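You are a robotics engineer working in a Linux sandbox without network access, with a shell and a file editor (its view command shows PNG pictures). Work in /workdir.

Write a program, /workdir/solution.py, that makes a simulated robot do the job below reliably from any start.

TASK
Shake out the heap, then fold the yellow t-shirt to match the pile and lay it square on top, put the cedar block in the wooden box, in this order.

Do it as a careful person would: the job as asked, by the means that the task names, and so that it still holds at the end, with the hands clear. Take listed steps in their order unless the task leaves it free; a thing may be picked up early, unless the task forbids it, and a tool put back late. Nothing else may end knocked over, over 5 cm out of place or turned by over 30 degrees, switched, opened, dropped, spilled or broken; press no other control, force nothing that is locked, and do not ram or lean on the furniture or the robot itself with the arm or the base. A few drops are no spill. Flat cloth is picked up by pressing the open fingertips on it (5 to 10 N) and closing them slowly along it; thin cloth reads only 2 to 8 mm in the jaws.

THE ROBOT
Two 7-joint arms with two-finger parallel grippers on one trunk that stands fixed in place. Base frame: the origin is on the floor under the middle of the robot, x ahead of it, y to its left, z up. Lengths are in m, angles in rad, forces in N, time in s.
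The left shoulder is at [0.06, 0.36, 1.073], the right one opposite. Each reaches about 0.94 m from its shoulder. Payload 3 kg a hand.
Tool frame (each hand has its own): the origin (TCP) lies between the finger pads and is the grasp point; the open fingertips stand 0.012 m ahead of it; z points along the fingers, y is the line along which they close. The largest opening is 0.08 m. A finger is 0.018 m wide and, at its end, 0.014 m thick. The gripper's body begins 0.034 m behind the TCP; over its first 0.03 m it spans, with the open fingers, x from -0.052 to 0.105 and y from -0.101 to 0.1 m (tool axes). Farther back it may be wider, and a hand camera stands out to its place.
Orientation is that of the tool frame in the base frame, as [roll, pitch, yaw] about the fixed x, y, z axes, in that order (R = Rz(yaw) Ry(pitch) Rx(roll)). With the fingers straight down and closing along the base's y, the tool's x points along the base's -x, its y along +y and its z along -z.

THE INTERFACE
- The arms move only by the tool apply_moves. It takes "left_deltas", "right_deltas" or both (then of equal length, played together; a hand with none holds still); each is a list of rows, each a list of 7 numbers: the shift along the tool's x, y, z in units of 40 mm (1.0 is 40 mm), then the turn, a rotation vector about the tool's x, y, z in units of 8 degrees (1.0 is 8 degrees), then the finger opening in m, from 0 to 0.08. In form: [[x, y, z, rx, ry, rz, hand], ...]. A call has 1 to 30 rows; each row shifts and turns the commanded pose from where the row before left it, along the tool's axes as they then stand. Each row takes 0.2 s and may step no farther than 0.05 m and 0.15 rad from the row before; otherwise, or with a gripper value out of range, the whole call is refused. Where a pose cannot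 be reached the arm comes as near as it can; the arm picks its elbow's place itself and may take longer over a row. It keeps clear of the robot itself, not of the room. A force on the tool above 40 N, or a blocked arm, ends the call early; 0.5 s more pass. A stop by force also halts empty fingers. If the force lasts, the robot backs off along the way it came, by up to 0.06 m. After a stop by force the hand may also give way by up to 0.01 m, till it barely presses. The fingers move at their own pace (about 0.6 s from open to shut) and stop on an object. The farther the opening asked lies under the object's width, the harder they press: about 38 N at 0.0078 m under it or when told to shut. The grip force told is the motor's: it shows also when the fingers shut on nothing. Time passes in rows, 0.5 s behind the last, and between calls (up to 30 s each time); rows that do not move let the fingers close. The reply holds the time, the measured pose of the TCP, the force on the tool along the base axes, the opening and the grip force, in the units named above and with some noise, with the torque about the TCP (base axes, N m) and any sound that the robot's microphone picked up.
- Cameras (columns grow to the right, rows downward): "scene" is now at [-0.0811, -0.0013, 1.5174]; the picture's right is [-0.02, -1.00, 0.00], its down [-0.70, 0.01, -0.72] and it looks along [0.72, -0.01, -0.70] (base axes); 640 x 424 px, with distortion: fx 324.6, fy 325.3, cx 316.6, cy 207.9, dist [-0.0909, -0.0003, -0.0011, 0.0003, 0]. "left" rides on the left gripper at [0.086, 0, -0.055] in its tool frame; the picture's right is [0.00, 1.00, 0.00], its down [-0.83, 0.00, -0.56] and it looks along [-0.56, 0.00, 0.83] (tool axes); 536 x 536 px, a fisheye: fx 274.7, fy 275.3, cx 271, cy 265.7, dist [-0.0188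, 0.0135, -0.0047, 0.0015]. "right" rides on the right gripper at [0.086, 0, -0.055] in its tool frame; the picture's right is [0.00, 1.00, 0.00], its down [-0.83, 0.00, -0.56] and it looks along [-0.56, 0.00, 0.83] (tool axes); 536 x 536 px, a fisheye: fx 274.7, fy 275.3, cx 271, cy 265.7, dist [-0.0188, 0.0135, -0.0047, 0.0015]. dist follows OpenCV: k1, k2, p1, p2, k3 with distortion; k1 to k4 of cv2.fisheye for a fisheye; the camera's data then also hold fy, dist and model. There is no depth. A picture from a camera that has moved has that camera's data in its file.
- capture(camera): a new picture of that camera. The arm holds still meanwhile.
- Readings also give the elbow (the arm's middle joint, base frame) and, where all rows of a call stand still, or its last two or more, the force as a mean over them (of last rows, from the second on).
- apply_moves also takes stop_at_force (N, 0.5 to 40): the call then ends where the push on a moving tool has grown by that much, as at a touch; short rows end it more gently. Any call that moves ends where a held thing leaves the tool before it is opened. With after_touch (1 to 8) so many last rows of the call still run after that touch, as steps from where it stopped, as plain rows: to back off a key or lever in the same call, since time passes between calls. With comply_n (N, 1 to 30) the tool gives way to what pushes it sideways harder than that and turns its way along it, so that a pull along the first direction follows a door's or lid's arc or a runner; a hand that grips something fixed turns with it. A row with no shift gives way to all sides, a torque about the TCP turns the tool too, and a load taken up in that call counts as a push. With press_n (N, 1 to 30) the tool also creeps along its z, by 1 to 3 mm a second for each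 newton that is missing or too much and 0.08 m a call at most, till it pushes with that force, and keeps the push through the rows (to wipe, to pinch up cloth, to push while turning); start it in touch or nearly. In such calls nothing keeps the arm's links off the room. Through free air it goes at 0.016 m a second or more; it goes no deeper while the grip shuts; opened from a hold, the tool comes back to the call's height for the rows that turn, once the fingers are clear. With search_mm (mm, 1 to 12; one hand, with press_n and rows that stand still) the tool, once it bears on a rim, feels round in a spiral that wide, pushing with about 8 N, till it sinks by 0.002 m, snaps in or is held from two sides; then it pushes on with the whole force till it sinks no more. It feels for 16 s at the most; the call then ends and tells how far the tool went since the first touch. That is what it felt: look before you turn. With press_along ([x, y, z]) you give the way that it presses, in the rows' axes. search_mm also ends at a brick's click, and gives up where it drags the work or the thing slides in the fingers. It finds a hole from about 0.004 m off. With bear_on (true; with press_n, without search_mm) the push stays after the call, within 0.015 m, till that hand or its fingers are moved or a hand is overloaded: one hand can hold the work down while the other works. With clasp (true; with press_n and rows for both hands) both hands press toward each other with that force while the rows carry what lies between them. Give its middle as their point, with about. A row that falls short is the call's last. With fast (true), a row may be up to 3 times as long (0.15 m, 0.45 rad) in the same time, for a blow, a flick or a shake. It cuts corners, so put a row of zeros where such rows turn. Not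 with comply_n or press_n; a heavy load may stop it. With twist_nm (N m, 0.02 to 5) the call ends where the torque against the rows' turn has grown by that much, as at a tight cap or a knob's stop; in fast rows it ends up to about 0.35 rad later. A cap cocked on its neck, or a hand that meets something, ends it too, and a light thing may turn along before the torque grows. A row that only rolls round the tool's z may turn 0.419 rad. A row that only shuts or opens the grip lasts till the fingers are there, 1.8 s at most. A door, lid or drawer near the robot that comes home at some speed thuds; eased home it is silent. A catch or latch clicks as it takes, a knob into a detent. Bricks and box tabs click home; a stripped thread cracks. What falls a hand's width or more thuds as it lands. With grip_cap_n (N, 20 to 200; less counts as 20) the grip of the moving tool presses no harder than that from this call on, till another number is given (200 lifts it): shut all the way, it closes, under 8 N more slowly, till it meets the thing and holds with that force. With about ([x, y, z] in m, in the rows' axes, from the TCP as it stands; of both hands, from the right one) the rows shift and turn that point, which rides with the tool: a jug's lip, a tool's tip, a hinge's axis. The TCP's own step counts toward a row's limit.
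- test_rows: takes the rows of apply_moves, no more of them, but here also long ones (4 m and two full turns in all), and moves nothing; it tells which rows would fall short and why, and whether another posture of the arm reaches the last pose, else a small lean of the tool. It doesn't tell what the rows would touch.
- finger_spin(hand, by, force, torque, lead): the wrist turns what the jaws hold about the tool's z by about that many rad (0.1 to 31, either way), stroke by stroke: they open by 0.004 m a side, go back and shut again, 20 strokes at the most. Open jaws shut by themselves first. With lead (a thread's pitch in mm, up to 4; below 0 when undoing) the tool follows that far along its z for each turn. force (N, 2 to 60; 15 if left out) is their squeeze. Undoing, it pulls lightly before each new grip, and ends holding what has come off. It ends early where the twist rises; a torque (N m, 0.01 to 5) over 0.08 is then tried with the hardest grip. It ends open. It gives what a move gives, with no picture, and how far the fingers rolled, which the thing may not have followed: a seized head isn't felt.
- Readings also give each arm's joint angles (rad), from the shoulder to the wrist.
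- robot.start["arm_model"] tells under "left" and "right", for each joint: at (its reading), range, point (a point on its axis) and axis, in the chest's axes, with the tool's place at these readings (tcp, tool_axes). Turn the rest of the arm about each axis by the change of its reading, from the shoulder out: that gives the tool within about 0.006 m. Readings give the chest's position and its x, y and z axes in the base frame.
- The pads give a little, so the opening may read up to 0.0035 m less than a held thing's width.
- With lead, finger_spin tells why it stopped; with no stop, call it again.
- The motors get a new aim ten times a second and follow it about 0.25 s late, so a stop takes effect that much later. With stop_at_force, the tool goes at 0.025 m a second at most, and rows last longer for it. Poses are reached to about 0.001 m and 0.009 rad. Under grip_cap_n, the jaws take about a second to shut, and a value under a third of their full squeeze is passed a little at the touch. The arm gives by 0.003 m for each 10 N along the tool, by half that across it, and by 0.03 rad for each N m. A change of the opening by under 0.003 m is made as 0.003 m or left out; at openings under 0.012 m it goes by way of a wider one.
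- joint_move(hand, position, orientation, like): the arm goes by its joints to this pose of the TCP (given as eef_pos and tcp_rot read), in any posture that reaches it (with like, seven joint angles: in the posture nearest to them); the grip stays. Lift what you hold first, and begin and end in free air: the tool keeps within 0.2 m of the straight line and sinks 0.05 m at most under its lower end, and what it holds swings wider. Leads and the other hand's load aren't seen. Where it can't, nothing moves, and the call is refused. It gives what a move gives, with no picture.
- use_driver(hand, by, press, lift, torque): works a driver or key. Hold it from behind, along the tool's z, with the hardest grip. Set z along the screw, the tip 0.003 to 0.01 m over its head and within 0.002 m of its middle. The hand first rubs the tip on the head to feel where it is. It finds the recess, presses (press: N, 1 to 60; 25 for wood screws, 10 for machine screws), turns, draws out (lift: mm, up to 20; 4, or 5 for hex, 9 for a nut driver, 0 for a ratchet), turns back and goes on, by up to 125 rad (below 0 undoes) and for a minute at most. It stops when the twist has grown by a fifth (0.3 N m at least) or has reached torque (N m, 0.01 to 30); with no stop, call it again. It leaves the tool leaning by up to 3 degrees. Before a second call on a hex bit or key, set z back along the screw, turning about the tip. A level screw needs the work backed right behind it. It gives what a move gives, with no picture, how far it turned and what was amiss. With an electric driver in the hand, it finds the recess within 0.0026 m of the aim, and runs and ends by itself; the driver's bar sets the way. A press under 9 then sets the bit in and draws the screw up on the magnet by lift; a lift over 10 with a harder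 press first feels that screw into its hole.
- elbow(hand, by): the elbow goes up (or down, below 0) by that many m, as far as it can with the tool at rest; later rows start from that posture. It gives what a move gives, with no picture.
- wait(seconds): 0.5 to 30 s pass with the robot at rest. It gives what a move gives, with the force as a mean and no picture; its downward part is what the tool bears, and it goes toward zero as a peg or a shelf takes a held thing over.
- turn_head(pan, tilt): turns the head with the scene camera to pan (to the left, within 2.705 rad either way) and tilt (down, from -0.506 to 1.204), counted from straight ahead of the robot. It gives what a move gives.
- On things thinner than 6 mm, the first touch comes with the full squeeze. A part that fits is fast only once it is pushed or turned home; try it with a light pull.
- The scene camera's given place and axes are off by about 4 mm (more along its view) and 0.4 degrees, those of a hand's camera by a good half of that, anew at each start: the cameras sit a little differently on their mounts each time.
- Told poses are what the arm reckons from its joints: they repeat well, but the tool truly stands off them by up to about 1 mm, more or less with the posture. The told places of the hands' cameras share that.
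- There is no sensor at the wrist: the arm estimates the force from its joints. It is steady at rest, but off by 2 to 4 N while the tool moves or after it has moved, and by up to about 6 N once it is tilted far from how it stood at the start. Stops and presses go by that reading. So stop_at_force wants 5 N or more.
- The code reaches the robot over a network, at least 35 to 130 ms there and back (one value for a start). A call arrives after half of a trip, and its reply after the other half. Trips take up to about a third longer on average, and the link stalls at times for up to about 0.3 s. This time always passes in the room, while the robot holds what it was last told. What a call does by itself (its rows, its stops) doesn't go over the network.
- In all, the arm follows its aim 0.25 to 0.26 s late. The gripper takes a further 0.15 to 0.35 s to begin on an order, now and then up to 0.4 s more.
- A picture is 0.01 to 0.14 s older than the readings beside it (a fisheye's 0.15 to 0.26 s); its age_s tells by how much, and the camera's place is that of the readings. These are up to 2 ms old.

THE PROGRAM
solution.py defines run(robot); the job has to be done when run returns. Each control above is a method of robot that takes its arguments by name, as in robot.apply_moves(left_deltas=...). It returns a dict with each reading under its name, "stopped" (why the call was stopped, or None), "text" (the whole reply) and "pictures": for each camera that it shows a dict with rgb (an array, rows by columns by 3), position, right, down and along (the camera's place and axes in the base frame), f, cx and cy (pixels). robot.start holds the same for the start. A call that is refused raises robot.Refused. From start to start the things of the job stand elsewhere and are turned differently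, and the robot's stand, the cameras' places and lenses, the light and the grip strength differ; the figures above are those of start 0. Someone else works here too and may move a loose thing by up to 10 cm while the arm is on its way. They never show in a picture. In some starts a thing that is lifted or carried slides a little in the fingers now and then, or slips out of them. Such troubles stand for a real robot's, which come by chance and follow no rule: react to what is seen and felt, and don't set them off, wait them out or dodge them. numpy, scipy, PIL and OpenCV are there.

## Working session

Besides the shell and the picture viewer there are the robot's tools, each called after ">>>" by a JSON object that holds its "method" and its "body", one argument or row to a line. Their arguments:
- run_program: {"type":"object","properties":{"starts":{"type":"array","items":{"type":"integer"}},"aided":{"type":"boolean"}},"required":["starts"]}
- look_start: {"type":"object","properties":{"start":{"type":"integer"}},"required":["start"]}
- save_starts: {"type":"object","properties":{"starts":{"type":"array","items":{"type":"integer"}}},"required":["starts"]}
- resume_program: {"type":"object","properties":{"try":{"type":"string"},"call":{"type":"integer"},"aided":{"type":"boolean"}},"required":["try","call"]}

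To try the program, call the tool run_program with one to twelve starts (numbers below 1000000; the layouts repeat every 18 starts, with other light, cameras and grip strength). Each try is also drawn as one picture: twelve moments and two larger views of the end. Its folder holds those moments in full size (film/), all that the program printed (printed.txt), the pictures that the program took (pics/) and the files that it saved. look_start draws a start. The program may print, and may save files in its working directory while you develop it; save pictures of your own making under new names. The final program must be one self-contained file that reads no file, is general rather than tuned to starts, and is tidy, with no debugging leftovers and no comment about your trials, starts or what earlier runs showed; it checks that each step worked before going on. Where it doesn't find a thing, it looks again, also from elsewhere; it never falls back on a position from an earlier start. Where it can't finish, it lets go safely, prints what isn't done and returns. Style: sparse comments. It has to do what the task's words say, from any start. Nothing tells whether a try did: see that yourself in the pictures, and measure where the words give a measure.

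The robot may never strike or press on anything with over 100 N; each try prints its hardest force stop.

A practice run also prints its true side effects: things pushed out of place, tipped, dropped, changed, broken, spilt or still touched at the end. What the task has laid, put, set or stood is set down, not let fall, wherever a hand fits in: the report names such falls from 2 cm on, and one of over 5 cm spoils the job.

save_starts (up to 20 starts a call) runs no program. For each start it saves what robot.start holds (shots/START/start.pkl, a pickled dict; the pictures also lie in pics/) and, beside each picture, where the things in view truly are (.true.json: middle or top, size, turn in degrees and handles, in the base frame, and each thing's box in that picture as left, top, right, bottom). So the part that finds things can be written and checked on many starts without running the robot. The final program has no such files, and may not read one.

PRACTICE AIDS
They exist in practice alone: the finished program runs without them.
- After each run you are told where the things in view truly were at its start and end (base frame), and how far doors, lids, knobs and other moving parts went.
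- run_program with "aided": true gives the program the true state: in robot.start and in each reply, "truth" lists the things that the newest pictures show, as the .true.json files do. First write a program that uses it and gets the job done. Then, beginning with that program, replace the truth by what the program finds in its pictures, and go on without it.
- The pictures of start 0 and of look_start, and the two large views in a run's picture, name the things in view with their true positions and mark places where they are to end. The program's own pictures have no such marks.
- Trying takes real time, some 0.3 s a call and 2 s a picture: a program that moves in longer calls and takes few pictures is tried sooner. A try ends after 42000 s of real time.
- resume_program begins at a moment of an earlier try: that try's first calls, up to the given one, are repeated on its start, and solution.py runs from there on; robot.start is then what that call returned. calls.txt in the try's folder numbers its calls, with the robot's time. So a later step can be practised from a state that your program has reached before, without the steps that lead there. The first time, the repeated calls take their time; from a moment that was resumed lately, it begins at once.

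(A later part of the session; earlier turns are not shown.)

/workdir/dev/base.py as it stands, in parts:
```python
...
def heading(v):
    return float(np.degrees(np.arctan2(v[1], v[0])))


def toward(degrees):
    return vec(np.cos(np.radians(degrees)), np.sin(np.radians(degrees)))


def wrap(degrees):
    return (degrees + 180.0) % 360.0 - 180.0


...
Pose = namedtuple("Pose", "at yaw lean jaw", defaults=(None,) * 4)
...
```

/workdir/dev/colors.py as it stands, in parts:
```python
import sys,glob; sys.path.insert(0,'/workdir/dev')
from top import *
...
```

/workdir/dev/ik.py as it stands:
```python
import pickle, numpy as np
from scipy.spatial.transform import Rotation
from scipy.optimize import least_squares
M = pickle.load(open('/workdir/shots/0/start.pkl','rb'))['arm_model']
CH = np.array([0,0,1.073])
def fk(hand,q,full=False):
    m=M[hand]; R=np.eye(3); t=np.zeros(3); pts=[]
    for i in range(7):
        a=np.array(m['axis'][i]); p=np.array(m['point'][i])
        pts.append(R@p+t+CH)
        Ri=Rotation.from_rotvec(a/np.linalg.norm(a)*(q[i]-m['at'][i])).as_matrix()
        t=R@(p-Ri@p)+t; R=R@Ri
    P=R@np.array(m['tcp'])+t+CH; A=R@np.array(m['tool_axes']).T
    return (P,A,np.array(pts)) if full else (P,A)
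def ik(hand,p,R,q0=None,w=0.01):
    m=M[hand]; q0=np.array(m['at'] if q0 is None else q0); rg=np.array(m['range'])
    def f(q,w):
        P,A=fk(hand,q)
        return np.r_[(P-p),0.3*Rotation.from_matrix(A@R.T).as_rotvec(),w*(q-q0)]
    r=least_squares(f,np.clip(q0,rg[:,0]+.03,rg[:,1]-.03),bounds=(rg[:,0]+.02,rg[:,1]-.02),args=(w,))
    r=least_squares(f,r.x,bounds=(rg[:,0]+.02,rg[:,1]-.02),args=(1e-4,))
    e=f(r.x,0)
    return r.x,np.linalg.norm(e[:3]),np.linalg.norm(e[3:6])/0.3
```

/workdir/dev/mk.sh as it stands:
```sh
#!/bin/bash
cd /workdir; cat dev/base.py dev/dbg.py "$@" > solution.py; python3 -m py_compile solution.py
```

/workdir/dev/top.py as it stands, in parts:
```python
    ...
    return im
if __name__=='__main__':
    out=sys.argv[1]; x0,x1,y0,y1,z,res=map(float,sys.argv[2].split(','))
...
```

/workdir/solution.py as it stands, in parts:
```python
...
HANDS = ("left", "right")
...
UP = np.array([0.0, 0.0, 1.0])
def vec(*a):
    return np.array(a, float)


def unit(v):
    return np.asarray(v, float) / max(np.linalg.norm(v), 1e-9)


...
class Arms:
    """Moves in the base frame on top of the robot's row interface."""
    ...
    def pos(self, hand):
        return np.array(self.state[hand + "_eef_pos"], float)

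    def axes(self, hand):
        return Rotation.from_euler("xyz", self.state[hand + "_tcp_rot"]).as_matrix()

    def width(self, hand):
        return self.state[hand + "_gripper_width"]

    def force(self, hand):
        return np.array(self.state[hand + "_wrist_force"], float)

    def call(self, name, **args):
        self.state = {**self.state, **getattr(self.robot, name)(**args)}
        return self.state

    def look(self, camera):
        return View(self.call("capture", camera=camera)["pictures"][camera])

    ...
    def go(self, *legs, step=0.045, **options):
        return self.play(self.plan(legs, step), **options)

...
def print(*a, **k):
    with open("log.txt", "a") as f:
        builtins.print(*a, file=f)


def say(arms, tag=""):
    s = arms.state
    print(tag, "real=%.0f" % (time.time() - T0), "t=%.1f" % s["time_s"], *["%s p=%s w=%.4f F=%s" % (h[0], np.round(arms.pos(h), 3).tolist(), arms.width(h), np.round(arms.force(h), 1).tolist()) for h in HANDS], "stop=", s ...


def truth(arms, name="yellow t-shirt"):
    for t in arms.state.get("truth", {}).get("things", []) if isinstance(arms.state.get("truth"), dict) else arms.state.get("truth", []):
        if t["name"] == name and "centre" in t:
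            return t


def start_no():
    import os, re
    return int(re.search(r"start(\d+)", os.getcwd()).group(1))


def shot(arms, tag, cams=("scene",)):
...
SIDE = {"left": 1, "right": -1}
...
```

View /workdir/pics/m.png

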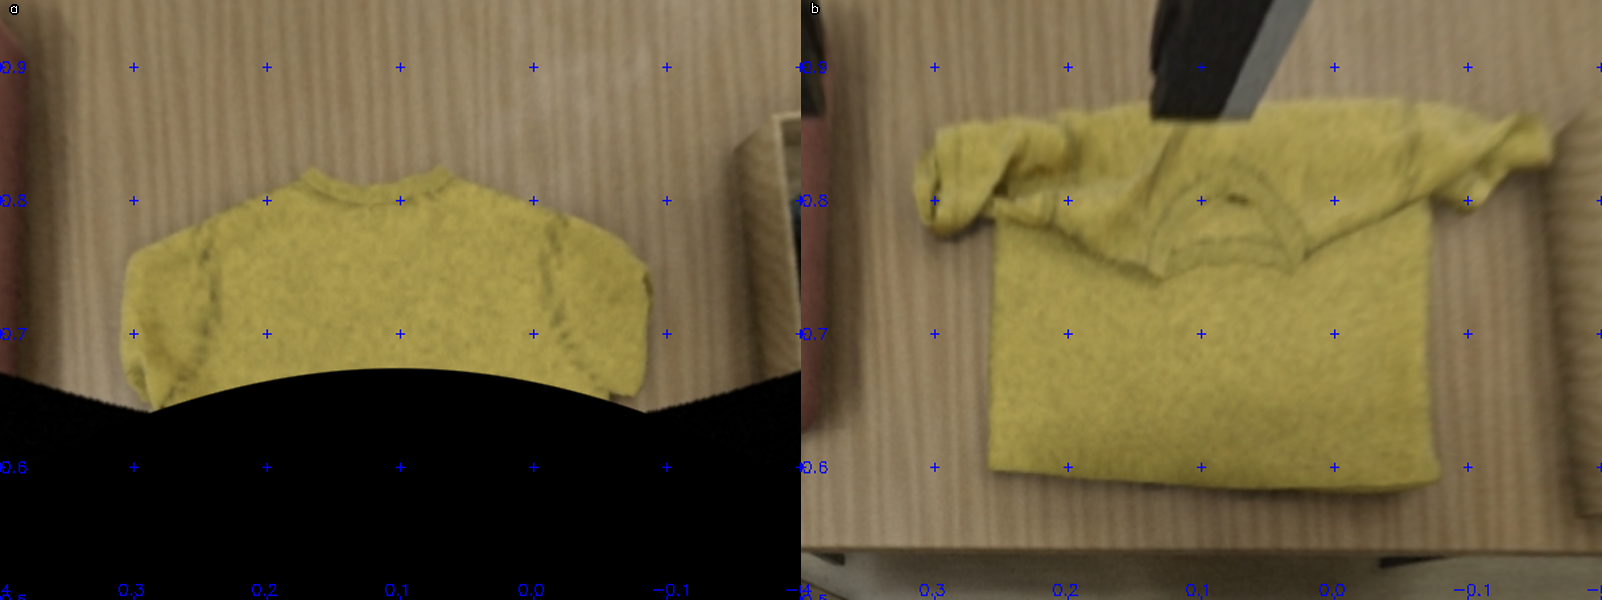

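```bash
cd /workdir; cat > dev/lay.py <<'EOF'
DX = {1: 0.1, 2: 0.05, 5: 0.05, 12: 0.05}
DY = {0: 0, 12: 0, 5: -0.05, 16: -0.05, 6: -0.15, 11: -0.15, 10: -0.2}


def layout(n):
    return 0.54 + DX.get(n % 18, 0.0), 0.18 + DY.get(n % 18, -0.1)
EOF
cat > dev/p1.py <<'EOF'

TZ = 0.73
NO = vec(0, 0)


def pinch(A, grips, press=7, tag="pinch", z=TZ):
    A.go({h: g._replace(at=vec(*g.at[:2], z + 0.08)) for h, g in grips.items()},
         {**{h: Pose(vec(*g.at[:2], z + 0.019)) for h, g in grips.items()}, "step": 0.035})
    say(A, tag + "-down")
    A.go({**{h: Pose() for h in grips}, "rows": 3}, {h: Pose(jaw=0.0) for h in grips}, press_n=press)
    say(A, tag + "-shut")


def shake(A, hands, n=2, amp=0.1):
    low = {h: Pose(A.pos(h) - amp * UP) for h in hands}
    high = {h: Pose(A.pos(h)) for h in hands}
    A.go(*[low, low, high, high] * n, step=0.14, fast=True)
    say(A, "shake")


def air_take(A, hand, p):
    yaw = -75.0 * SIDE[hand]
    way = vec(*toward(yaw), 0)
    A.go({hand: Pose(p - 0.14 * way, yaw, 60 * toward(yaw), 0.08)}, {hand: Pose(p + 0.005 * way), "step": 0.04})
    A.go({hand: Pose(jaw=0.0)})
    say(A, "air-shut")


def pair(x, y, z, half, yaws=(None, None), lean=None, jaw=None, rise=0.0, ahead=0.0):
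    return {"left": Pose(vec(x, y + half, z), yaws[0], lean, jaw), "right": Pose(vec(x + ahead, y - half, z + rise), yaws[1], lean, jaw)}


def survey(A, tag, edge, yc, height=0.35):
    A.go({h: Pose(A.pos(h) + vec(-0.01, 0, 0.07)) for h in HANDS},
         {"left": Pose(vec(edge + 0.12, yc, TZ + height), 0.0, NO, 0.08), "right": Pose(vec(edge - 0.05, yc - 0.38, 1.05), 45.0, NO, 0.08)},
         step=0.09, fast=True)
    return shot(A, tag, ("left", "scene"))


def frame(t):
    oc, neck = np.array(t["own_corners"])[:, :2], np.array(t["neck"])[:2]
    near, far = (oc[0], oc[1]) if oc[0][0] < oc[1][0] else (oc[1], oc[0])
    along = unit(neck - (near + far) / 2)
    across = vec(-along[1], along[0]) * np.sign(-along[1])
    a, b = neck - (oc[0] + oc[1]) / 2, oc[0] - oc[1]
    print("  frame hem", np.linalg.norm(near - far).round(3), "len", np.linalg.norm(a).round(3), "head", round(heading(along)), "faceup", a[0] * b[1] - a[1] * b[0] > 0)
    return near, far, neck, along, across, a[0] * b[1] - a[1] * b[0] > 0


def open_up(A, n, top):
    t = A.tt = truth(A)
    c, oc = vec(*t["centre"]), np.array(t["own_corners"])
    A.call("turn_head", pan=0.0, tilt=0.65)
    A.go({"right": Pose(vec(0.36, -0.33, 1.0), 70.0, 30 * toward(70)), "left": Pose(vec(c[0] - 0.05, c[1], 1.0), 0.0, NO)}, step=0.09, fast=True)
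    shot(A, "0heap", ("left",))
    holder, taker = "left", "right"
    if top:
        A.go({"left": Pose(vec(c[0], c[1], 0.815), jaw=0.05)}, {"left": Pose(jaw=0.0)})
    else:
        held = 2 if oc[2][0] < oc[3][0] else 3
        d = unit((c - oc[held]) * vec(1, 1, 0))
        pinch(A, {"left": Pose(oc[held] + 0.018 * d, wrap(heading(d) - 90 + 45) - 45, NO, 0.05)})
    for k in range(2 if top else 1):
        s = SIDE[holder]
        A.go({holder: Pose(A.pos(holder) + (0.35 if k == 0 else 0.02) * UP)},
             {holder: Pose(vec(0.42, 0.06 * s, 1.42), -75.0 * s, NO), taker: Pose(vec(0.36, -0.33 * s, 1.0), 70.0 * s, 30 * toward(70 * s), 0.08)}, step=0.09, fast=True)
        shake(A, [holder])
        A.call("wait", seconds=0.5)
        t = shot(A, "1hang%d" % k, ("scene", taker))
        oc = np.array(t["own_corners"])
        j = 2 + int(np.argmin(oc[2:, 2]))
        p = oc[j] + 0.025 * unit(A.pos(holder) - oc[j])
        span = np.linalg.norm(p - A.pos(holder))
        air_take(A, taker, p)
        if top and k == 0:
            A.go({holder: Pose(vec(0.42, 0.2, 1.25)), taker: Pose(vec(0.42, -0.05, 1.25), 75.0, NO)}, {holder: Pose(jaw=0.08), "rows": 4},
                 {holder: Pose(vec(0.40, 0.33, 1.27))})
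            holder, taker = taker, holder
    return span, holder


def spread(A, span, holder, edge, yc):
    s = SIDE[holder]
    A.go(pair(edge - 0.10, yc * 0.7, 1.2 + 0.12 * s, 0.35 * span, (-85.0, 85.0), NO, rise=-0.24 * s), pair(edge - 0.10, yc, 1.15, 0.49 * span, (-90.0, 90.0), NO))
    say(A, "spread")
    shot(A, "2spread")
    h = 0.49 * span
    A.go(pair(edge - 0.08, yc, TZ + 0.26, h), pair(edge + 0.08, yc, TZ + 0.24, h), pair(edge + 0.235, yc, TZ + 0.14, h))
    say(A, "ss-laid")


def toward_lay(A, edge, y, half, rise, depth, near):
    far = min(near + depth, 0.93)
    slack = near + depth - far
    A.go(pair(far - slack - 0.02, y, TZ + depth + 0.04, half, rise=rise))
    shot(A, "5out")
    legs = [pair(far - slack, y, TZ + depth + 0.015, half, rise=rise)]
    if slack > 0.0:
        legs.append(pair(far, y, TZ + depth - slack + 0.01, half, rise=rise))
    legs += [pair(near + 0.01, y, TZ + 0.04, half, rise=rise), pair(near, y, TZ + 0.025, half, ahead=-rise)]
    A.go(*legs)
    say(A, "side-laid")


def side_hold_x(A, edge, yc):
    A.go({"left": Pose(A.pos("left") + vec(0.02, -0.02, -0.07))}, {"left": Pose(jaw=0.05), "rows": 3},
         {"left": Pose(A.pos("left") + vec(-0.05, 0, 0.08))},
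         {"left": Pose(vec(edge + 0.05, yc - 0.04, 1.0), 0.0, NO, 0.08), "right": Pose(vec(edge + 0.17, yc - 0.33, TZ + 0.18))})
    t = shot(A, "3ss", ("left", "scene"))
    hem = np.array(t["own_corners"][:2])
    hem = hem[np.argmin(hem[:, 1])]
    pinch(A, {"left": Pose(hem + vec(0.018, 0.012, 0), 0.0, NO, 0.045)})
    half, rise = 0.155, 0.06
    y = yc + 0.195 - half
    A.go({"left": Pose(A.pos("left") + vec(0.0, 0.02, 0.12)), "right": Pose(A.pos("right") + vec(-0.05, 0.03, 0.1))},
         pair(edge + 0.02, y - 0.05, 1.22, half - 0.01, (-90.0, 90.0), NO, rise=rise), pair(edge, y, 1.27, half, rise=rise), step=0.07, fast=True)
    shot(A, "4side")
    shake(A, HANDS, amp=0.08)
    shot(A, "4sideshaken")
    toward_lay(A, edge, y, half, rise, 0.40, max(edge + 0.01, 0.55) if edge < 0.6 else edge - 0.02)


def side_hold_y(A, edge, yc):
    A.go({h: Pose(A.pos(h) + vec(0.03, 0, -0.08)) for h in HANDS}, {**{h: Pose(jaw=0.05) for h in HANDS}, "rows": 3})
    t = survey(A, "3ss", edge, yc)
    hem = np.array(t["own_corners"][:2])
    hem = hem[np.argsort(-hem[:, 1])]
    pinch(A, {"left": Pose(hem[0] + vec(0.012, -0.018, 0), -90.0, NO, 0.045), "right": Pose(hem[1] + vec(0.012, 0.018, 0), 90.0, NO, 0.045)})
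    half = np.linalg.norm(A.pos("left") - A.pos("right")) / 2
    y = yc - 0.03
    A.go(pair(edge + 0.08, yc, 1.0, half), pair(edge - 0.08, y, 1.2, half), step=0.07, fast=True)
    shot(A, "3hh")
    A.go(pair(edge - 0.08, y, TZ + 0.36, half), pair(edge + 0.08, y, TZ + 0.34, half), pair(edge + 0.25, y, TZ + 0.22, half))
    A.go({"right": Pose(A.pos("right") + vec(0.04, 0.02, -0.12))}, {"right": Pose(jaw=0.05), "rows": 3},
         {"right": Pose(A.pos("right") + vec(-0.05, 0, 0.05))},
         {"right": Pose(vec(edge + 0.03, y - 0.02, 1.0), 0.0, NO, 0.08), "left": Pose(vec(edge + 0.2, y + 0.3, TZ + 0.24))})
    t = shot(A, "3hhlaid", ("right", "scene"))
    neck = np.array(t["neck"])
    pinch(A, {"right": Pose(neck + vec(0.035, 0.125, 0), 0.0, NO, 0.045)})
    half = 0.18
    y = yc + 0.195 - half
    A.go({"right": Pose(A.pos("right") + vec(0.0, -0.02, 0.15)), "left": Pose(A.pos("left") + vec(-0.05, -0.03, 0.1))},
         pair(edge + 0.02, y + 0.02, 1.22, half - 0.01, (-90.0, 90.0), NO, rise=-0.02), pair(edge, y, 1.27, half, rise=-0.02), step=0.07, fast=True)
    shot(A, "4side")
    shake(A, HANDS, amp=0.08)
    shot(A, "4sideshaken")
    toward_lay(A, edge, y, half, -0.02, 0.40, max(edge + 0.01, 0.55) if edge < 0.6 else edge - 0.02)


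def release(A, hands=HANDS, jaw=0.03):
    A.go({**{h: Pose(jaw=jaw) for h in hands}, "rows": 3})


def flip(A, edge, yc, t):
    near, far, neck, along, across, up = frame(t)
    pinch(A, {"left": Pose(near + 0.015 * along + 0.015 * across, -90.0, 28 * toward(90), 0.045),
              "right": Pose(neck - 0.042 * along - 0.13 * across, 90.0, 12 * toward(-90), 0.045)})
    half = np.linalg.norm(A.pos("left") - A.pos("right")) / 2
    y = yc + 0.195 - half
    A.go(pair(edge + 0.1, y, 1.0, half, lean=NO), pair(edge - 0.08, y, 1.2, half), step=0.07, fast=True)
    shot(A, "6fliphang")
    end = min(edge + 0.32, 0.9)
    A.go(pair(edge - 0.08, y, TZ + 0.28, half), pair(edge + 0.06, y, TZ + 0.27, half), pair(end, y, TZ + 0.035 + edge + 0.32 - end, half))
    say(A, "flipped")
    release(A)
    return survey(A, "6flipped", edge, yc)


def japanese(A, edge, yc, t, press, jaw):
    near, far, neck, along, across, up = frame(t)
    mid = far - 0.158 * unit(far - near)
    pinch(A, {"left": Pose(mid + 0.014 * along - 0.09 * across, 90.0 + wrap(heading(along) + 90), NO, jaw),
              "right": Pose(neck - 0.026 * along - 0.09 * across, 90.0 + wrap(heading(along) + 90), 12 * toward(-90), jaw)}, press)
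    half = np.linalg.norm(A.pos("left") - A.pos("right")) / 2
    y, x = yc + 0.195 - half, edge + 0.045
    A.go(pair(edge + 0.16, y, TZ + 0.2, half, (90.0, 90.0), NO), pair(x + 0.02, y, TZ + 0.40, half))
    shot(A, "7jhang")
    A.go(pair(x + 0.01, y, TZ + 0.355, half), pair(x + 0.185, y, TZ + 0.19, half), step=0.035)
    shot(A, "7jturn")
    A.go(pair(x, y, TZ + 0.024, half, lean=vec(15, 0)), step=0.035)
    release(A, jaw=0.025)


def valley(A, edge, yc):
    l, r = A.pos("left"), A.pos("right")
    shot(A, "6flat")
    a, b = 0.055, r[0] - l[0]
    legs = []
    for k in (0.25, 0.5, 0.75, 1.0):
        c, s = (1 - np.cos(np.pi * k)), np.sin(np.pi * k)
        legs.append({"left": Pose(l + vec(a * c, 0, 0.8 * a * s + 0.005 * k)), "right": Pose(r + vec((a - b + 0.005) * c, 0, 0.8 * (a - b) * s + 0.005 * k))})
    A.go(*legs, step=0.035)
    release(A)
    t = survey(A, "6valley", edge, yc)
    near, far, neck, along, across, up = frame(t)
    along = vec(0, -1)
    across = vec(1, 0)
    hem = vec(l[0] + a + 0.005, near[1])
    pinch(A, {"left": Pose(hem + 0.014 * along + 0.012 * across, 90.0, NO, 0.045),
              "right": Pose(vec(r[0] + a - b + 0.017, neck[1] + 0.028), 90.0, 12 * toward(-90), 0.045)})
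    half = np.linalg.norm(A.pos("left") - A.pos("right")) / 2
    y, x = yc + 0.195 - half, edge + 0.045
    A.go(pair(edge + 0.16, y, TZ + 0.2, half, (90.0, 90.0), NO), pair(x + 0.16, y, TZ + 0.40, half))
    shot(A, "7jhang")
    A.go(pair(x + 0.175, y, TZ + 0.35, half), pair(x, y, TZ + 0.185, half), step=0.035)
    shot(A, "7jturn")
    A.go(pair(x + 0.18, y, TZ + 0.026, half), step=0.035)
    release(A, jaw=0.025)


def place(A, pile, hang=0.2):
    c, way = np.array(pile["centre"]), vec(*toward(pile["yaw"] + 90), 0)
    top = vec(c[0], c[1], 0.777)
    yaw = pile["yaw"] + 180.0
    A.go({"right": Pose(vec(*A.pos("right")[:2], 1.03)), "left": Pose(vec(0.5, 0.4, 1.1), 0.0, NO, 0.08)},
         {"right": Pose(top + 0.125 * way + (hang + 0.05) * UP, yaw, NO)})
    shot(A, "9over", ("scene", "right"))
    A.go({"right": Pose(top + 0.115 * way + (hang + 0.01) * UP)}, {"right": Pose(top - 0.09 * way + 0.032 * UP, lean=20 * way[:2])}, step=0.03)
    say(A, "placed")
    release(A, ["right"])
    A.go({"right": Pose(A.pos("right") + vec(-0.03, 0, 0.06))}, {"right": Pose(top + vec(-0.04, 0, 0.25), 0.0, NO, 0.08)})
    shot(A, "9placed", ("right", "scene"))
    print(truth(A))


def cross(A, edge, yc, t, two):
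    neck = np.array(t["neck"])
    hem_y = np.mean(np.array(t["own_corners"])[:2, 1])
    y, x = (neck[1] + hem_y) / 2, edge + 0.045 + 0.09
    if not two:
        A.go({"left": Pose(vec(0.5, 0.4, 1.1))}, step=0.09, fast=True)
        pinch(A, {"right": Pose(vec(x, y), 0.0, vec(15, 0), 0.06)}, 9)
        A.go({"right": Pose(A.pos("right") + 0.1 * UP)})
        shot(A, "8lift", ("scene", "right"))
        return
    grips = {"left": Pose(vec(x + 0.072, y), -180.0, vec(10 if x < 0.75 else 22, 0), 0.05), "right": Pose(vec(x - 0.072, y), 0.0, vec(36, 0), 0.05)}
    A.go({"left": grips["left"]._replace(at=vec(x + 0.09, y + 0.03, TZ + 0.15))}, step=0.09, fast=True)
    pinch(A, grips, 9)
    A.go({h: Pose(A.pos(h) + 0.24 * UP) for h in HANDS})
    shot(A, "8lift", ("scene",))
    half = 0.074
    y = yc - 0.06
    A.go({"left": Pose(vec(x + 0.07 + 0.052, y + 0.052, TZ + 0.26), -135.0, vec(20, -10)), "right": Pose(vec(x + 0.07 - 0.052, y - 0.052, TZ + 0.26), 45.0, vec(25, 15))},
         {"left": Pose(vec(x + 0.11, y + half, TZ + 0.25), -90.0, vec(15, -15)), "right": Pose(vec(x + 0.11, y - half, TZ + 0.25), 90.0, vec(15, 15))})
    shot(A, "8turned", ("scene",))
    A.go(pair(x + 0.10, y, TZ + 0.21, half), pair(x - 0.10, y, TZ + 0.03, half), step=0.03)
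    release(A)
    t = survey(A, "8package", edge, y, 0.28)
    A.go({"left": Pose(vec(0.5, 0.4, 1.1))}, step=0.09, fast=True)
    pinch(A, {"right": Pose(vec(x - 0.095, y), 90.0, NO, 0.06)}, 7, z=TZ + 0.005)
    A.go({"right": Pose(A.pos("right") + vec(0.08, 0, 0.12))})


ROUTES = {3: ("Z", 0, 1), 4: ("Z", 0, 0), 8: ("Z", 0, 1), 9: ("F", 0, 1), 7: ("F", 0, 0), 13: ("F", 0, 1),
          14: ("Y", 0, 1), 15: ("Y", 0, 0), 16: ("Y", 0, 1), 0: ("X", 1, 1), 6: ("X", 1, 0), 1: ("F", 0, 1)}


def run(robot):
    A = Arms(robot)
    n = start_no()
    route, top, two = ROUTES[n]
    edge, yc = layout(n)
    print("route", route, top, two, edge, yc)
    pile = truth(A, "folded green t-shirt")
    span, holder = open_up(A, n, top)
    spread(A, span, holder, edge, yc)
    (side_hold_y if route == "Y" else side_hold_x)(A, edge, yc)
    if route == "Z":
        valley(A, edge, yc)
    else:
        release(A)
        t = survey(A, "6side", edge, yc)
        if not frame(t)[-1]:
            t = flip(A, edge, yc, t)
        japanese(A, edge, yc, t, 7 if n % 2 else 10, 0.045 if n % 2 else 0.06)
    t = survey(A, "7strip", edge, yc)
    cross(A, edge, yc, t, two)
    place(A, pile)
EOF
cat > dev/mock.py <<'EOF'
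"""Kinematic stand-in: checks rows, reach and joint limits. usage: mock.py start..."""
import sys, os, pickle, json, numpy as np, importlib.util, builtins
sys.path.insert(0, '/workdir/dev')
from scipy.spatial.transform import Rotation as Rot
from ik import ik, fk, M
H = ("left", "right")
def seg(p, q, r, s):
    t = np.linspace(0, 1, 8)[:, None]
    return np.linalg.norm((p + (q - p) * t)[:, None] - (r + (s - r) * t)[None], axis=2).min()
class Robot:
    class Refused(Exception): pass
    def __init__(s, n, script):
        s.start = pickle.load(open(f'/workdir/shots/{n%18}/start.pkl', 'rb'))
        s.things = json.load(open(f'/workdir/shots/{n%18}/pics/000_scene.true.json'))['things']
        s.start['truth'] = s.things
        s.p = {h: np.array(s.start[h + '_eef_pos']) for h in H}
        s.R = {h: Rot.from_euler('xyz', s.start[h + '_tcp_rot']).as_matrix() for h in H}
        s.q = {h: np.array(M[h]['at']) for h in H}; s.w = {h: .08 for h in H}; s.t = 0; s.script = script; s.n = 0
    def reply(s):
        d = dict(time_s=s.t, stopped=None, text='', pictures={})
        for h in H:
            d.update({h + '_eef_pos': s.p[h].tolist(), h + '_tcp_rot': Rot.from_matrix(s.R[h]).as_euler('xyz').tolist(), h + '_gripper_width': max(s.w[h], .004), h + '_wrist_force': [0, 0, 0]})
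        return d
    def apply_moves(s, left_deltas=None, right_deltas=None, fast=False, **o):
        rows = {h: r for h, r in zip(H, (left_deltas, right_deltas)) if r}
        n = len(next(iter(rows.values()))); assert 1 <= n <= 30; s.n += 1
        k = 3 if fast else 1; worst = {}; near = 9
        for i in range(n):
            for h, r in rows.items():
                r = np.array(r[i]); assert np.linalg.norm(r[:3]) * .04 <= .05 * k and np.radians(np.linalg.norm(r[3:6]) * 8) <= .15 * k and 0 <= r[6] <= .08
                s.p[h] = s.p[h] + s.R[h] @ r[:3] * .04; s.R[h] = s.R[h] @ Rot.from_rotvec(np.radians(r[3:6] * 8)).as_matrix(); s.w[h] = r[6]
                if i % 3 == 2 or i == n - 1:
                    s.q[h], e, a = ik(h, s.p[h], s.R[h], s.q[h])
                    if e > .002 or a > .02: worst[h] = (round(e, 3), round(a, 2), s.p[h].round(3), s.q[h].round(2))
            if i % 3 == 2 or i == n - 1:
                c = {}
                for h in H:
                    P, A, pts = fk(h, s.q[h], True); b = P - .075 * A[:, 2]
                    c[h] = [(pts[3], pts[5], .06), (pts[5], P - .23 * A[:, 2], .055), (P - .23 * A[:, 2], b, .045), (b - .075 * A[:, 1], b + .075 * A[:, 1], .035), (b, b + .085 * A[:, 0], .025)]
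                near = min(near, min(seg(a[0], a[1], b[0], b[1]) - a[2] - b[2] for a in c['left'] for b in c['right']))
        s.t += .2 * n + .5
        if worst or near < .03: builtins.print('  call', s.n, 'line', [f.lineno for f in __import__('traceback').extract_stack()[-5:-3]], worst, 'gap %.3f' % near)
        return s.reply()
    def capture(s, camera):
        return dict(pictures={camera: s.start['pictures'][camera]}, truth=s.script(s), stopped=None, time_s=s.t)
    def wait(s, seconds): s.t += seconds; return s.reply()
    def turn_head(s, pan, tilt): return s.reply()
def load():
    spec = importlib.util.spec_from_file_location('solution', '/workdir/solution.py'); m = importlib.util.module_from_spec(spec); spec.loader.exec_module(m); return m
if __name__ == '__main__':
    S = load()
    for n in map(int, sys.argv[1:]):
        d = f'/tmp/mock/000_start{n}'; os.makedirs(d, exist_ok=True); os.chdir(d); open('log.txt', 'w').close()
        e, yc = S.layout(n); flips = []
        def script(r):
            import traceback
            tag = [f for f in __import__('inspect').stack() if f.function == 'shot'][0].frame.f_locals['tag']
            z = .732
            if tag.startswith('1hang'):
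                P = max(r.p.values(), key=lambda p: p[2]); oc = [P + [.04, .02, -.45], P + [0, 0, -.3], P, P + [0, -.05, -.44]]; neck = P
            elif tag == '3hhlaid': oc = [[e + .3, yc - .19, z]] * 4; neck = [e + .04, yc - .03, z]
            elif tag[0] == '3': oc = [[e + .04, yc - .158, z], [e + .04, yc + .158, z], [0, 0, 0], [0, 0, 0]]; neck = [0, 0, 0]
            else:
                oc = [[e + .01, yc + .2, z], [e + .325, yc + .2, z], [0, 0, 0], [0, 0, 0]]; neck = [e + .168, yc - .2, z]
                if tag == '6flipped' or S.ROUTES[n][0] in 'XY': oc[:2] = oc[1::-1]
            return [dict(name='yellow t-shirt', centre=[0, 0, 0], own_corners=np.array(oc).tolist(), neck=list(neck))]
        r = Robot(n, script); print('start', n, S.ROUTES[n]); S.run(r); print(' time', round(r.t), 'calls', r.n)
EOF
dev/mk.sh dev/lay.py dev/p1.py && time python3 dev/mock.py 3 9 14 0 1 4
```

```text
start 3 ('Z', 0, 1)
  call 30 line [535, 497] {} gap 0.010
 time 95 calls 42
start 9 ('F', 0, 1)
  call 35 line [535, 497] {} gap 0.018
 time 107 calls 47
start 14 ('Y', 0, 1)
  call 35 line [535, 497] {} gap 0.022
 time 104 calls 47
start 0 ('X', 1, 1)
  call 33 line [535, 497] {} gap 0.004
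 time 101 calls 45
start 1 ('F', 0, 1)
  call 33 line [496, 265] {} gap -0.013
  call 34 line [496, 268] {} gap -0.013
  call 35 line [535, 497] {} gap -0.020
  call 36 line [535, 501] {} gap 0.017
 time 106 calls 47
start 4 ('Z', 0, 0)
 time 78 calls 34
real	0m44.053s
user	0m43.635s
sys	0m0.322s
```

>>> {"method": "run_program", "body": {
  "starts": [3,4,8,9,7,13,14,15,16,0,6,1],
  "aided": true
}}

```text
start 3: the program ran to its end; ended at 128 s after 80 calls; force stops 0; side effects: none; picture: runs/008_start3/film.png
truly, at the start (base frame, m): yellow t-shirt middle [0.699, 0.177, 0.762], its own corners (two of the hem, then the upper outer ends) [[0.695, 0.256, 0.731], [0.704, 0.184, 0.731], [0.601, 0.128, 0.731], [0.776, 0.232, 0.731]], the middle of its top edge [0.677, 0.093, 0.735], 20% lying open; cedar block middle [0.59, -0.517, 0.74], turned -92.0 degrees; wooden box top [0.719, -0.307, 0.735], turned -84.0 degrees; folded green t-shirt middle [0.709, -0.274, 0.766], turned -82.0 degrees; wooden box middle [0.719, -0.307, 0.75], turned -84.0 degrees; folded blue t-shirt middle [0.722, -0.276, 0.745], turned -85.0 degrees
truly, at the end (base frame, m): yellow t-shirt middle [0.717, 0.125, 0.758], its own corners (two of the hem, then the upper outer ends) [[0.745, 0.157, 0.749], [0.622, 0.174, 0.731], [0.66, 0.164, 0.731], [0.669, 0.129, 0.731]], the middle of its top edge [0.705, 0.081, 0.732], 19% lying open; cedar block middle [0.59, -0.517, 0.74], turned -92.0 degrees; wooden box top [0.719, -0.307, 0.735], turned -84.0 degrees; folded green t-shirt middle [0.709, -0.274, 0.766], turned -82.0 degrees; folded blue t-shirt middle [0.722, -0.276, 0.745], turned -85.0 degrees; wooden box middle [0.719, -0.307, 0.75], turned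 -84.0 degrees

start 4: the program ran to its end; ended at 108 s after 58 calls; force stops 0; side effects: none; picture: runs/008_start4/film.png
truly, at the start (base frame, m): yellow t-shirt middle [0.681, 0.183, 0.762], its own corners (two of the hem, then the upper outer ends) [[0.685, 0.104, 0.731], [0.676, 0.176, 0.731], [0.779, 0.232, 0.731], [0.604, 0.128, 0.731]], the middle of its top edge [0.703, 0.267, 0.735], 21% lying open; cedar block middle [0.608, -0.529, 0.74], turned -85.0 degrees; wooden box top [0.728, -0.31, 0.735], turned -93.0 degrees; folded green t-shirt middle [0.723, -0.276, 0.766], turned -92.0 degrees; wooden box middle [0.728, -0.31, 0.75], turned -93.0 degrees; folded blue t-shirt middle [0.733, -0.287, 0.745], turned -95.0 degrees
truly, at the end (base frame, m): yellow t-shirt middle [0.695, -0.256, 0.793], its own corners (two of the hem, then the upper outer ends) [[0.778, -0.155, 0.765], [0.785, -0.239, 0.83], [0.58, -0.249, 0.744], [0.784, -0.212, 0.784]], the middle of its top edge [0.662, -0.256, 0.815], 23% lying open; cedar block middle [0.608, -0.529, 0.74], turned -85.0 degrees; wooden box top [0.728, -0.31, 0.735], turned -93.0 degrees; folded green t-shirt middle [0.723, -0.276, 0.766], turned -92.0 degrees; folded blue t-shirt middle [0.733, -0.287, 0.745], turned -95.0 degrees; wooden box middle [0.728, -0.31, 0.75], turned -93.0 degrees; pink basket middle [0.717, 0.477, 0.772], turned -3.0 degrees

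start 8: the program ran to its end; ended at 131 s after 71 calls; force stops 1, the hardest at 40 N; side effects: none; picture: runs/008_start8/film.png
truly, at the start (base frame, m): yellow t-shirt middle [0.699, 0.177, 0.762], its own corners (two of the hem, then the upper outer ends) [[0.695, 0.256, 0.731], [0.704, 0.184, 0.731], [0.601, 0.128, 0.731], [0.776, 0.232, 0.731]], the middle of its top edge [0.677, 0.093, 0.735], 20% lying open; cedar block middle [0.596, -0.544, 0.74], turned -96.0 degrees; wooden box top [0.722, -0.309, 0.735], turned -87.0 degrees; folded green t-shirt middle [0.713, -0.276, 0.766], turned -86.0 degrees; folded blue t-shirt middle [0.727, -0.281, 0.745], turned -88.0 degrees; wooden box middle [0.722, -0.309, 0.75], turned -87.0 degrees; pink basket middle [0.761, 0.472, 0.772], turned 13.0 degrees
truly, at the end (base frame, m): yellow t-shirt middle [0.724, 0.098, 0.741], its own corners (two of the hem, then the upper outer ends) [[0.652, 0.274, 0.745], [0.805, 0.304, 0.734], [0.907, 0.023, 0.746], [0.708, -0.029, 0.765]], the middle of its top edge [0.663, 0.095, 0.735], 45% lying open; cedar block middle [0.596, -0.544, 0.74], turned -96.0 degrees; wooden box top [0.722, -0.309, 0.735], turned -87.0 degrees; folded green t-shirt middle [0.713, -0.276, 0.766], turned -86.0 degrees; folded blue t-shirt middle [0.727, -0.281, 0.745], turned -88.0 degrees; wooden box middle [0.722, -0.309, 0.75], turned -87.0 degrees; pink basket middle [0.761, 0.472, 0.772], turned 13.0 degrees

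start 9: the program ran to its end; ended at 159 s after 92 calls; force stops 0; side effects: none; picture: runs/008_start9/film.png
truly, at the start (base frame, m): yellow t-shirt middle [0.699, 0.177, 0.762], its own corners (two of the hem, then the upper outer ends) [[0.695, 0.256, 0.731], [0.704, 0.184, 0.731], [0.601, 0.128, 0.731], [0.776, 0.232, 0.731]], the middle of its top edge [0.677, 0.093, 0.735], 20% lying open; cedar block middle [0.591, -0.546, 0.74], turned -73.0 degrees; wooden box top [0.768, -0.312, 0.735], turned -92.0 degrees; folded green t-shirt middle [0.763, -0.278, 0.766], turned -91.0 degrees; pink basket middle [0.754, 0.484, 0.772], turned -9.0 degrees; folded blue t-shirt middle [0.773, -0.288, 0.745], turned -94.0 degrees; wooden box middle [0.768, -0.312, 0.75], turned -92.0 degrees
truly, at the end (base frame, m): yellow t-shirt middle [0.614, 0.181, 0.751], its own corners (two of the hem, then the upper outer ends) [[0.574, 0.184, 0.75], [0.677, 0.252, 0.732], [0.599, 0.152, 0.731], [0.599, 0.218, 0.748]], the middle of its top edge [0.635, 0.181, 0.765], 21% lying open; cedar block middle [0.591, -0.546, 0.74], turned -73.0 degrees; wooden box top [0.768, -0.312, 0.735], turned -92.0 degrees; folded green t-shirt middle [0.763, -0.278, 0.766], turned -91.0 degrees; folded blue t-shirt middle [0.773, -0.288, 0.745], turned -94.0 degrees; wooden box middle [0.768, -0.312, 0.75], turned -92.0 degrees; pink basket middle [0.754, 0.484, 0.772], turned -9.0 degrees

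start 7: the program ran to its end; ended at 130 s after 66 calls; force stops 5, the hardest at 99 N; side effects: none; picture: runs/008_start7/film.png
truly, at the start (base frame, m): yellow t-shirt middle [0.681, 0.183, 0.762], its own corners (two of the hem, then the upper outer ends) [[0.685, 0.104, 0.731], [0.676, 0.176, 0.731], [0.779, 0.232, 0.731], [0.604, 0.128, 0.731]], the middle of its top edge [0.703, 0.267, 0.735], 21% lying open; cedar block middle [0.623, -0.519, 0.74], turned -79.0 degrees; wooden box top [0.741, -0.306, 0.735], turned -85.0 degrees; folded green t-shirt middle [0.732, -0.273, 0.766], turned -84.0 degrees; folded blue t-shirt middle [0.745, -0.276, 0.745], turned -86.0 degrees; pink basket middle [0.728, 0.477, 0.772], turned 7.0 degrees; wooden box middle [0.741, -0.306, 0.75], turned -85.0 degrees
truly, at the end (base frame, m): yellow t-shirt middle [0.591, 0.254, 0.716], its own corners (two of the hem, then the upper outer ends) [[0.665, 0.323, 0.732], [0.751, 0.292, 0.732], [0.501, 0.27, 0.697], [0.552, 0.146, 0.617]], the middle of its top edge [0.522, 0.258, 0.643], 29% lying open; cedar block middle [0.623, -0.519, 0.74], turned -79.0 degrees; wooden box top [0.741, -0.306, 0.735], turned -85.0 degrees; folded green t-shirt middle [0.732, -0.273, 0.766], turned -84.0 degrees; folded blue t-shirt middle [0.745, -0.276, 0.745], turned -86.0 degrees; wooden box middle [0.741, -0.306, 0.75], turned -85.0 degrees; pink basket middle [0.729, 0.469, 0.772], turned 9.0 degrees

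start 13: the program ran to its end; ended at 184 s after 127 calls; force stops 2, the hardest at 49 N; side effects: none; picture: runs/008_start13/film.png
truly, at the start (base frame, m): yellow t-shirt middle [0.699, 0.177, 0.762], its own corners (two of the hem, then the upper outer ends) [[0.695, 0.256, 0.731], [0.704, 0.184, 0.731], [0.601, 0.128, 0.731], [0.776, 0.232, 0.731]], the middle of its top edge [0.677, 0.093, 0.735], 20% lying open; cedar block middle [0.626, -0.543, 0.74], turned -63.0 degrees; wooden box top [0.746, -0.308, 0.735], turned -86.0 degrees; folded green t-shirt middle [0.737, -0.275, 0.766], turned -85.0 degrees; wooden box middle [0.746, -0.308, 0.75], turned -86.0 degrees; folded blue t-shirt middle [0.751, -0.279, 0.745], turned -88.0 degrees; pink basket middle [0.733, 0.466, 0.772], turned 3.0 degrees
truly, at the end (base frame, m): yellow t-shirt middle [0.7, 0.111, 0.755], its own corners (two of the hem, then the upper outer ends) [[0.626, 0.165, 0.747], [0.836, 0.101, 0.731], [0.688, 0.195, 0.731], [0.696, 0.17, 0.741]], the middle of its top edge [0.692, 0.107, 0.766], 20% lying open; cedar block middle [0.626, -0.543, 0.74], turned -63.0 degrees; wooden box top [0.746, -0.308, 0.735], turned -86.0 degrees; folded green t-shirt middle [0.737, -0.275, 0.766], turned -85.0 degrees; folded blue t-shirt middle [0.751, -0.279, 0.745], turned -88.0 degrees; wooden box middle [0.746, -0.308, 0.75], turned -86.0 degrees

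start 14: the program ran to its end; ended at 184 s after 128 calls; force stops 2, the hardest at 59 N; side effects: none; picture: runs/008_start14/film.png
truly, at the start (base frame, m): yellow t-shirt middle [0.681, 0.183, 0.762], its own corners (two of the hem, then the upper outer ends) [[0.685, 0.104, 0.731], [0.676, 0.176, 0.731], [0.779, 0.232, 0.731], [0.604, 0.128, 0.731]], the middle of its top edge [0.703, 0.267, 0.735], 21% lying open; cedar block middle [0.609, -0.546, 0.74], turned -78.0 degrees; wooden box top [0.752, -0.31, 0.735], turned -92.0 degrees; folded green t-shirt middle [0.746, -0.276, 0.766], turned -91.0 degrees; wooden box middle [0.752, -0.31, 0.75], turned -92.0 degrees; folded blue t-shirt middle [0.757, -0.286, 0.745], turned -93.0 degrees; pink basket middle [0.757, 0.468, 0.772], turned -2.0 degrees
truly, at the end (base frame, m): yellow t-shirt middle [0.758, 0.15, 0.753], its own corners (two of the hem, then the upper outer ends) [[0.729, 0.056, 0.732], [0.624, 0.12, 0.732], [0.656, 0.189, 0.732], [0.875, 0.239, 0.745]], the middle of its top edge [0.662, 0.154, 0.747], 27% lying open; cedar block middle [0.609, -0.546, 0.74], turned -78.0 degrees; wooden box top [0.752, -0.31, 0.735], turned -92.0 degrees; folded green t-shirt middle [0.746, -0.276, 0.766], turned -91.0 degrees; folded blue t-shirt middle [0.757, -0.286, 0.745], turned -93.0 degrees; wooden box middle [0.752, -0.31, 0.75], turned -92.0 degrees; pink basket middle [0.757, 0.468, 0.772], turned -2.0 degrees

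start 15: the program ran to its end; ended at 149 s after 81 calls; force stops 0; side effects: none; picture: runs/008_start15/film.png
truly, at the start (base frame, m): yellow t-shirt middle [0.699, 0.177, 0.762], its own corners (two of the hem, then the upper outer ends) [[0.695, 0.256, 0.731], [0.704, 0.184, 0.731], [0.601, 0.128, 0.731], [0.776, 0.232, 0.731]], the middle of its top edge [0.677, 0.093, 0.735], 20% lying open; cedar block middle [0.589, -0.534, 0.74], turned -104.0 degrees; wooden box top [0.732, -0.312, 0.735], turned -90.0 degrees; folded green t-shirt middle [0.725, -0.279, 0.766], turned -89.0 degrees; wooden box middle [0.732, -0.312, 0.75], turned -90.0 degrees; folded blue t-shirt middle [0.736, -0.287, 0.745], turned -92.0 degrees
truly, at the end (base frame, m): yellow t-shirt middle [0.758, -0.214, 0.781], its own corners (two of the hem, then the upper outer ends) [[0.77, -0.263, 0.833], [0.759, -0.355, 0.797], [0.73, -0.136, 0.731], [0.779, -0.146, 0.731]], the middle of its top edge [0.757, -0.135, 0.732], 27% lying open; cedar block middle [0.589, -0.534, 0.74], turned -104.0 degrees; wooden box top [0.732, -0.312, 0.735], turned -90.0 degrees; folded green t-shirt middle [0.725, -0.279, 0.766], turned -89.0 degrees; folded blue t-shirt middle [0.736, -0.286, 0.745], turned -92.0 degrees; wooden box middle [0.732, -0.312, 0.75], turned -90.0 degrees; pink basket middle [0.772, 0.493, 0.772], turned -5.0 degrees

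start 16: the program ran to its end; ended at 170 s after 93 calls; force stops 2, the hardest at 96 N; side effects: none; picture: runs/008_start16/film.png
truly, at the start (base frame, m): yellow t-shirt middle [0.699, 0.227, 0.762], its own corners (two of the hem, then the upper outer ends) [[0.695, 0.306, 0.731], [0.704, 0.234, 0.731], [0.601, 0.178, 0.731], [0.776, 0.282, 0.731]], the middle of its top edge [0.677, 0.143, 0.735], 20% lying open; cedar block middle [0.629, -0.475, 0.74], turned -77.0 degrees; wooden box top [0.74, -0.26, 0.735], turned -88.0 degrees; folded green t-shirt middle [0.732, -0.227, 0.766], turned -86.0 degrees; folded blue t-shirt middle [0.745, -0.233, 0.745], turned -89.0 degrees; wooden box middle [0.74, -0.26, 0.75], turned -88.0 degrees
truly, at the end (base frame, m): yellow t-shirt middle [0.765, -0.151, 0.778], its own corners (two of the hem, then the upper outer ends) [[0.751, -0.187, 0.819], [0.773, -0.285, 0.799], [0.708, -0.091, 0.733], [0.817, -0.008, 0.732]], the middle of its top edge [0.783, -0.034, 0.739], 31% lying open; cedar block middle [0.629, -0.475, 0.74], turned -77.0 degrees; wooden box top [0.74, -0.26, 0.735], turned -88.0 degrees; folded green t-shirt middle [0.732, -0.227, 0.766], turned -86.0 degrees; folded blue t-shirt middle [0.745, -0.233, 0.745], turned -89.0 degrees; wooden box middle [0.74, -0.26, 0.75], turned -88.0 degrees; pink basket middle [0.758, 0.516, 0.772], turned 3.0 degrees

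start 0: the program ran to its end; ended at 180 s after 116 calls; force stops 0; side effects: kb tee on the floor; picture: runs/008_start0/film.png
truly, at the start (base frame, m): yellow t-shirt middle [0.699, 0.277, 0.762], its own corners (two of the hem, then the upper outer ends) [[0.695, 0.356, 0.731], [0.704, 0.284, 0.731], [0.601, 0.228, 0.731], [0.776, 0.332, 0.731]], the middle of its top edge [0.677, 0.193, 0.735], 20% lying open; cedar block middle [0.63, -0.443, 0.74], turned -76.0 degrees; wooden box top [0.72, -0.215, 0.735], turned -94.0 degrees; folded green t-shirt middle [0.716, -0.181, 0.766], turned -92.0 degrees; wooden box middle [0.72, -0.215, 0.75], turned -94.0 degrees; folded blue t-shirt middle [0.726, -0.192, 0.745], turned -95.0 degrees; pink basket middle [0.763, 0.581, 0.772], turned 14.0 degrees
truly, at the end (base frame, m): yellow t-shirt middle [0.512, 0.313, 0.023], its own corners (two of the hem, then the upper outer ends) [[0.373, 0.32, 0.003], [0.446, 0.185, 0.01], [0.612, 0.214, 0.001], [0.525, 0.254, 0.014]], the middle of its top edge [0.523, 0.338, 0.002], 25% lying open; cedar block middle [0.63, -0.443, 0.74], turned -76.0 degrees; wooden box top [0.72, -0.215, 0.735], turned -94.0 degrees; folded green t-shirt middle [0.716, -0.181, 0.766], turned -92.0 degrees; folded blue t-shirt middle [0.726, -0.192, 0.745], turned -95.0 degrees; wooden box middle [0.72, -0.215, 0.75], turned -94.0 degrees

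start 6: the program ran to its end; ended at 131 s after 75 calls; force stops 3, the hardest at 59 N; side effects: kb tee on the floor; picture: runs/008_start6/film.png
truly, at the start (base frame, m): yellow t-shirt middle [0.681, 0.133, 0.762], its own corners (two of the hem, then the upper outer ends) [[0.685, 0.054, 0.731], [0.676, 0.126, 0.731], [0.779, 0.182, 0.731], [0.604, 0.078, 0.731]], the middle of its top edge [0.703, 0.217, 0.735], 21% lying open; cedar block middle [0.611, -0.578, 0.74], turned -91.0 degrees; wooden box top [0.708, -0.361, 0.735], turned -94.0 degrees; folded green t-shirt middle [0.704, -0.328, 0.766], turned -92.0 degrees
truly, at the end (base frame, m): yellow t-shirt middle [0.448, 0.201, 0.015], its own corners (two of the hem, then the upper outer ends) [[0.528, 0.02, 0.006], [0.575, 0.229, 0.002], [0.475, 0.331, 0.001], [0.339, 0.179, 0.042]], the middle of its top edge [0.426, 0.25, 0.002], 35% lying open; cedar block middle [0.611, -0.578, 0.74], turned -91.0 degrees; wooden box top [0.708, -0.361, 0.735], turned -94.0 degrees; folded green t-shirt middle [0.704, -0.328, 0.766], turned -92.0 degrees; folded blue t-shirt middle [0.714, -0.339, 0.745], turned -95.0 degrees; wooden box middle [0.708, -0.361, 0.75], turned -94.0 degrees; pink basket middle [0.742, 0.43, 0.772], turned 0.0 degrees

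start 1: the program ran to its end; ended at 140 s after 74 calls; force stops 1, the hardest at 49 N; side effects: none; picture: runs/008_start1/film.png
truly, at the start (base frame, m): yellow t-shirt middle [0.799, 0.177, 0.762], its own corners (two of the hem, then the upper outer ends) [[0.795, 0.256, 0.731], [0.804, 0.184, 0.731], [0.701, 0.128, 0.731], [0.876, 0.232, 0.731]], the middle of its top edge [0.777, 0.093, 0.735], 20% lying open; cedar block middle [0.712, -0.528, 0.74], turned -97.0 degrees; wooden box top [0.825, -0.31, 0.735], turned -90.0 degrees; folded green t-shirt middle [0.818, -0.277, 0.766], turned -89.0 degrees; folded blue t-shirt middle [0.829, -0.284, 0.745], turned -91.0 degrees; wooden box middle [0.825, -0.31, 0.75], turned -90.0 degrees
truly, at the end (base frame, m): yellow t-shirt middle [0.85, -0.285, 0.785], its own corners (two of the hem, then the upper outer ends) [[0.925, -0.345, 0.77], [0.967, -0.261, 0.732], [0.933, -0.202, 0.742], [0.858, -0.299, 0.784]], the middle of its top edge [0.792, -0.324, 0.793], 36% lying open; cedar block middle [0.712, -0.528, 0.74], turned -97.0 degrees; wooden box top [0.825, -0.31, 0.735], turned -90.0 degrees; folded green t-shirt middle [0.818, -0.277, 0.766], turned -89.0 degrees; folded blue t-shirt middle [0.829, -0.284, 0.745], turned -91.0 degrees; wooden box middle [0.825, -0.31, 0.75], turned -90.0 degrees
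```

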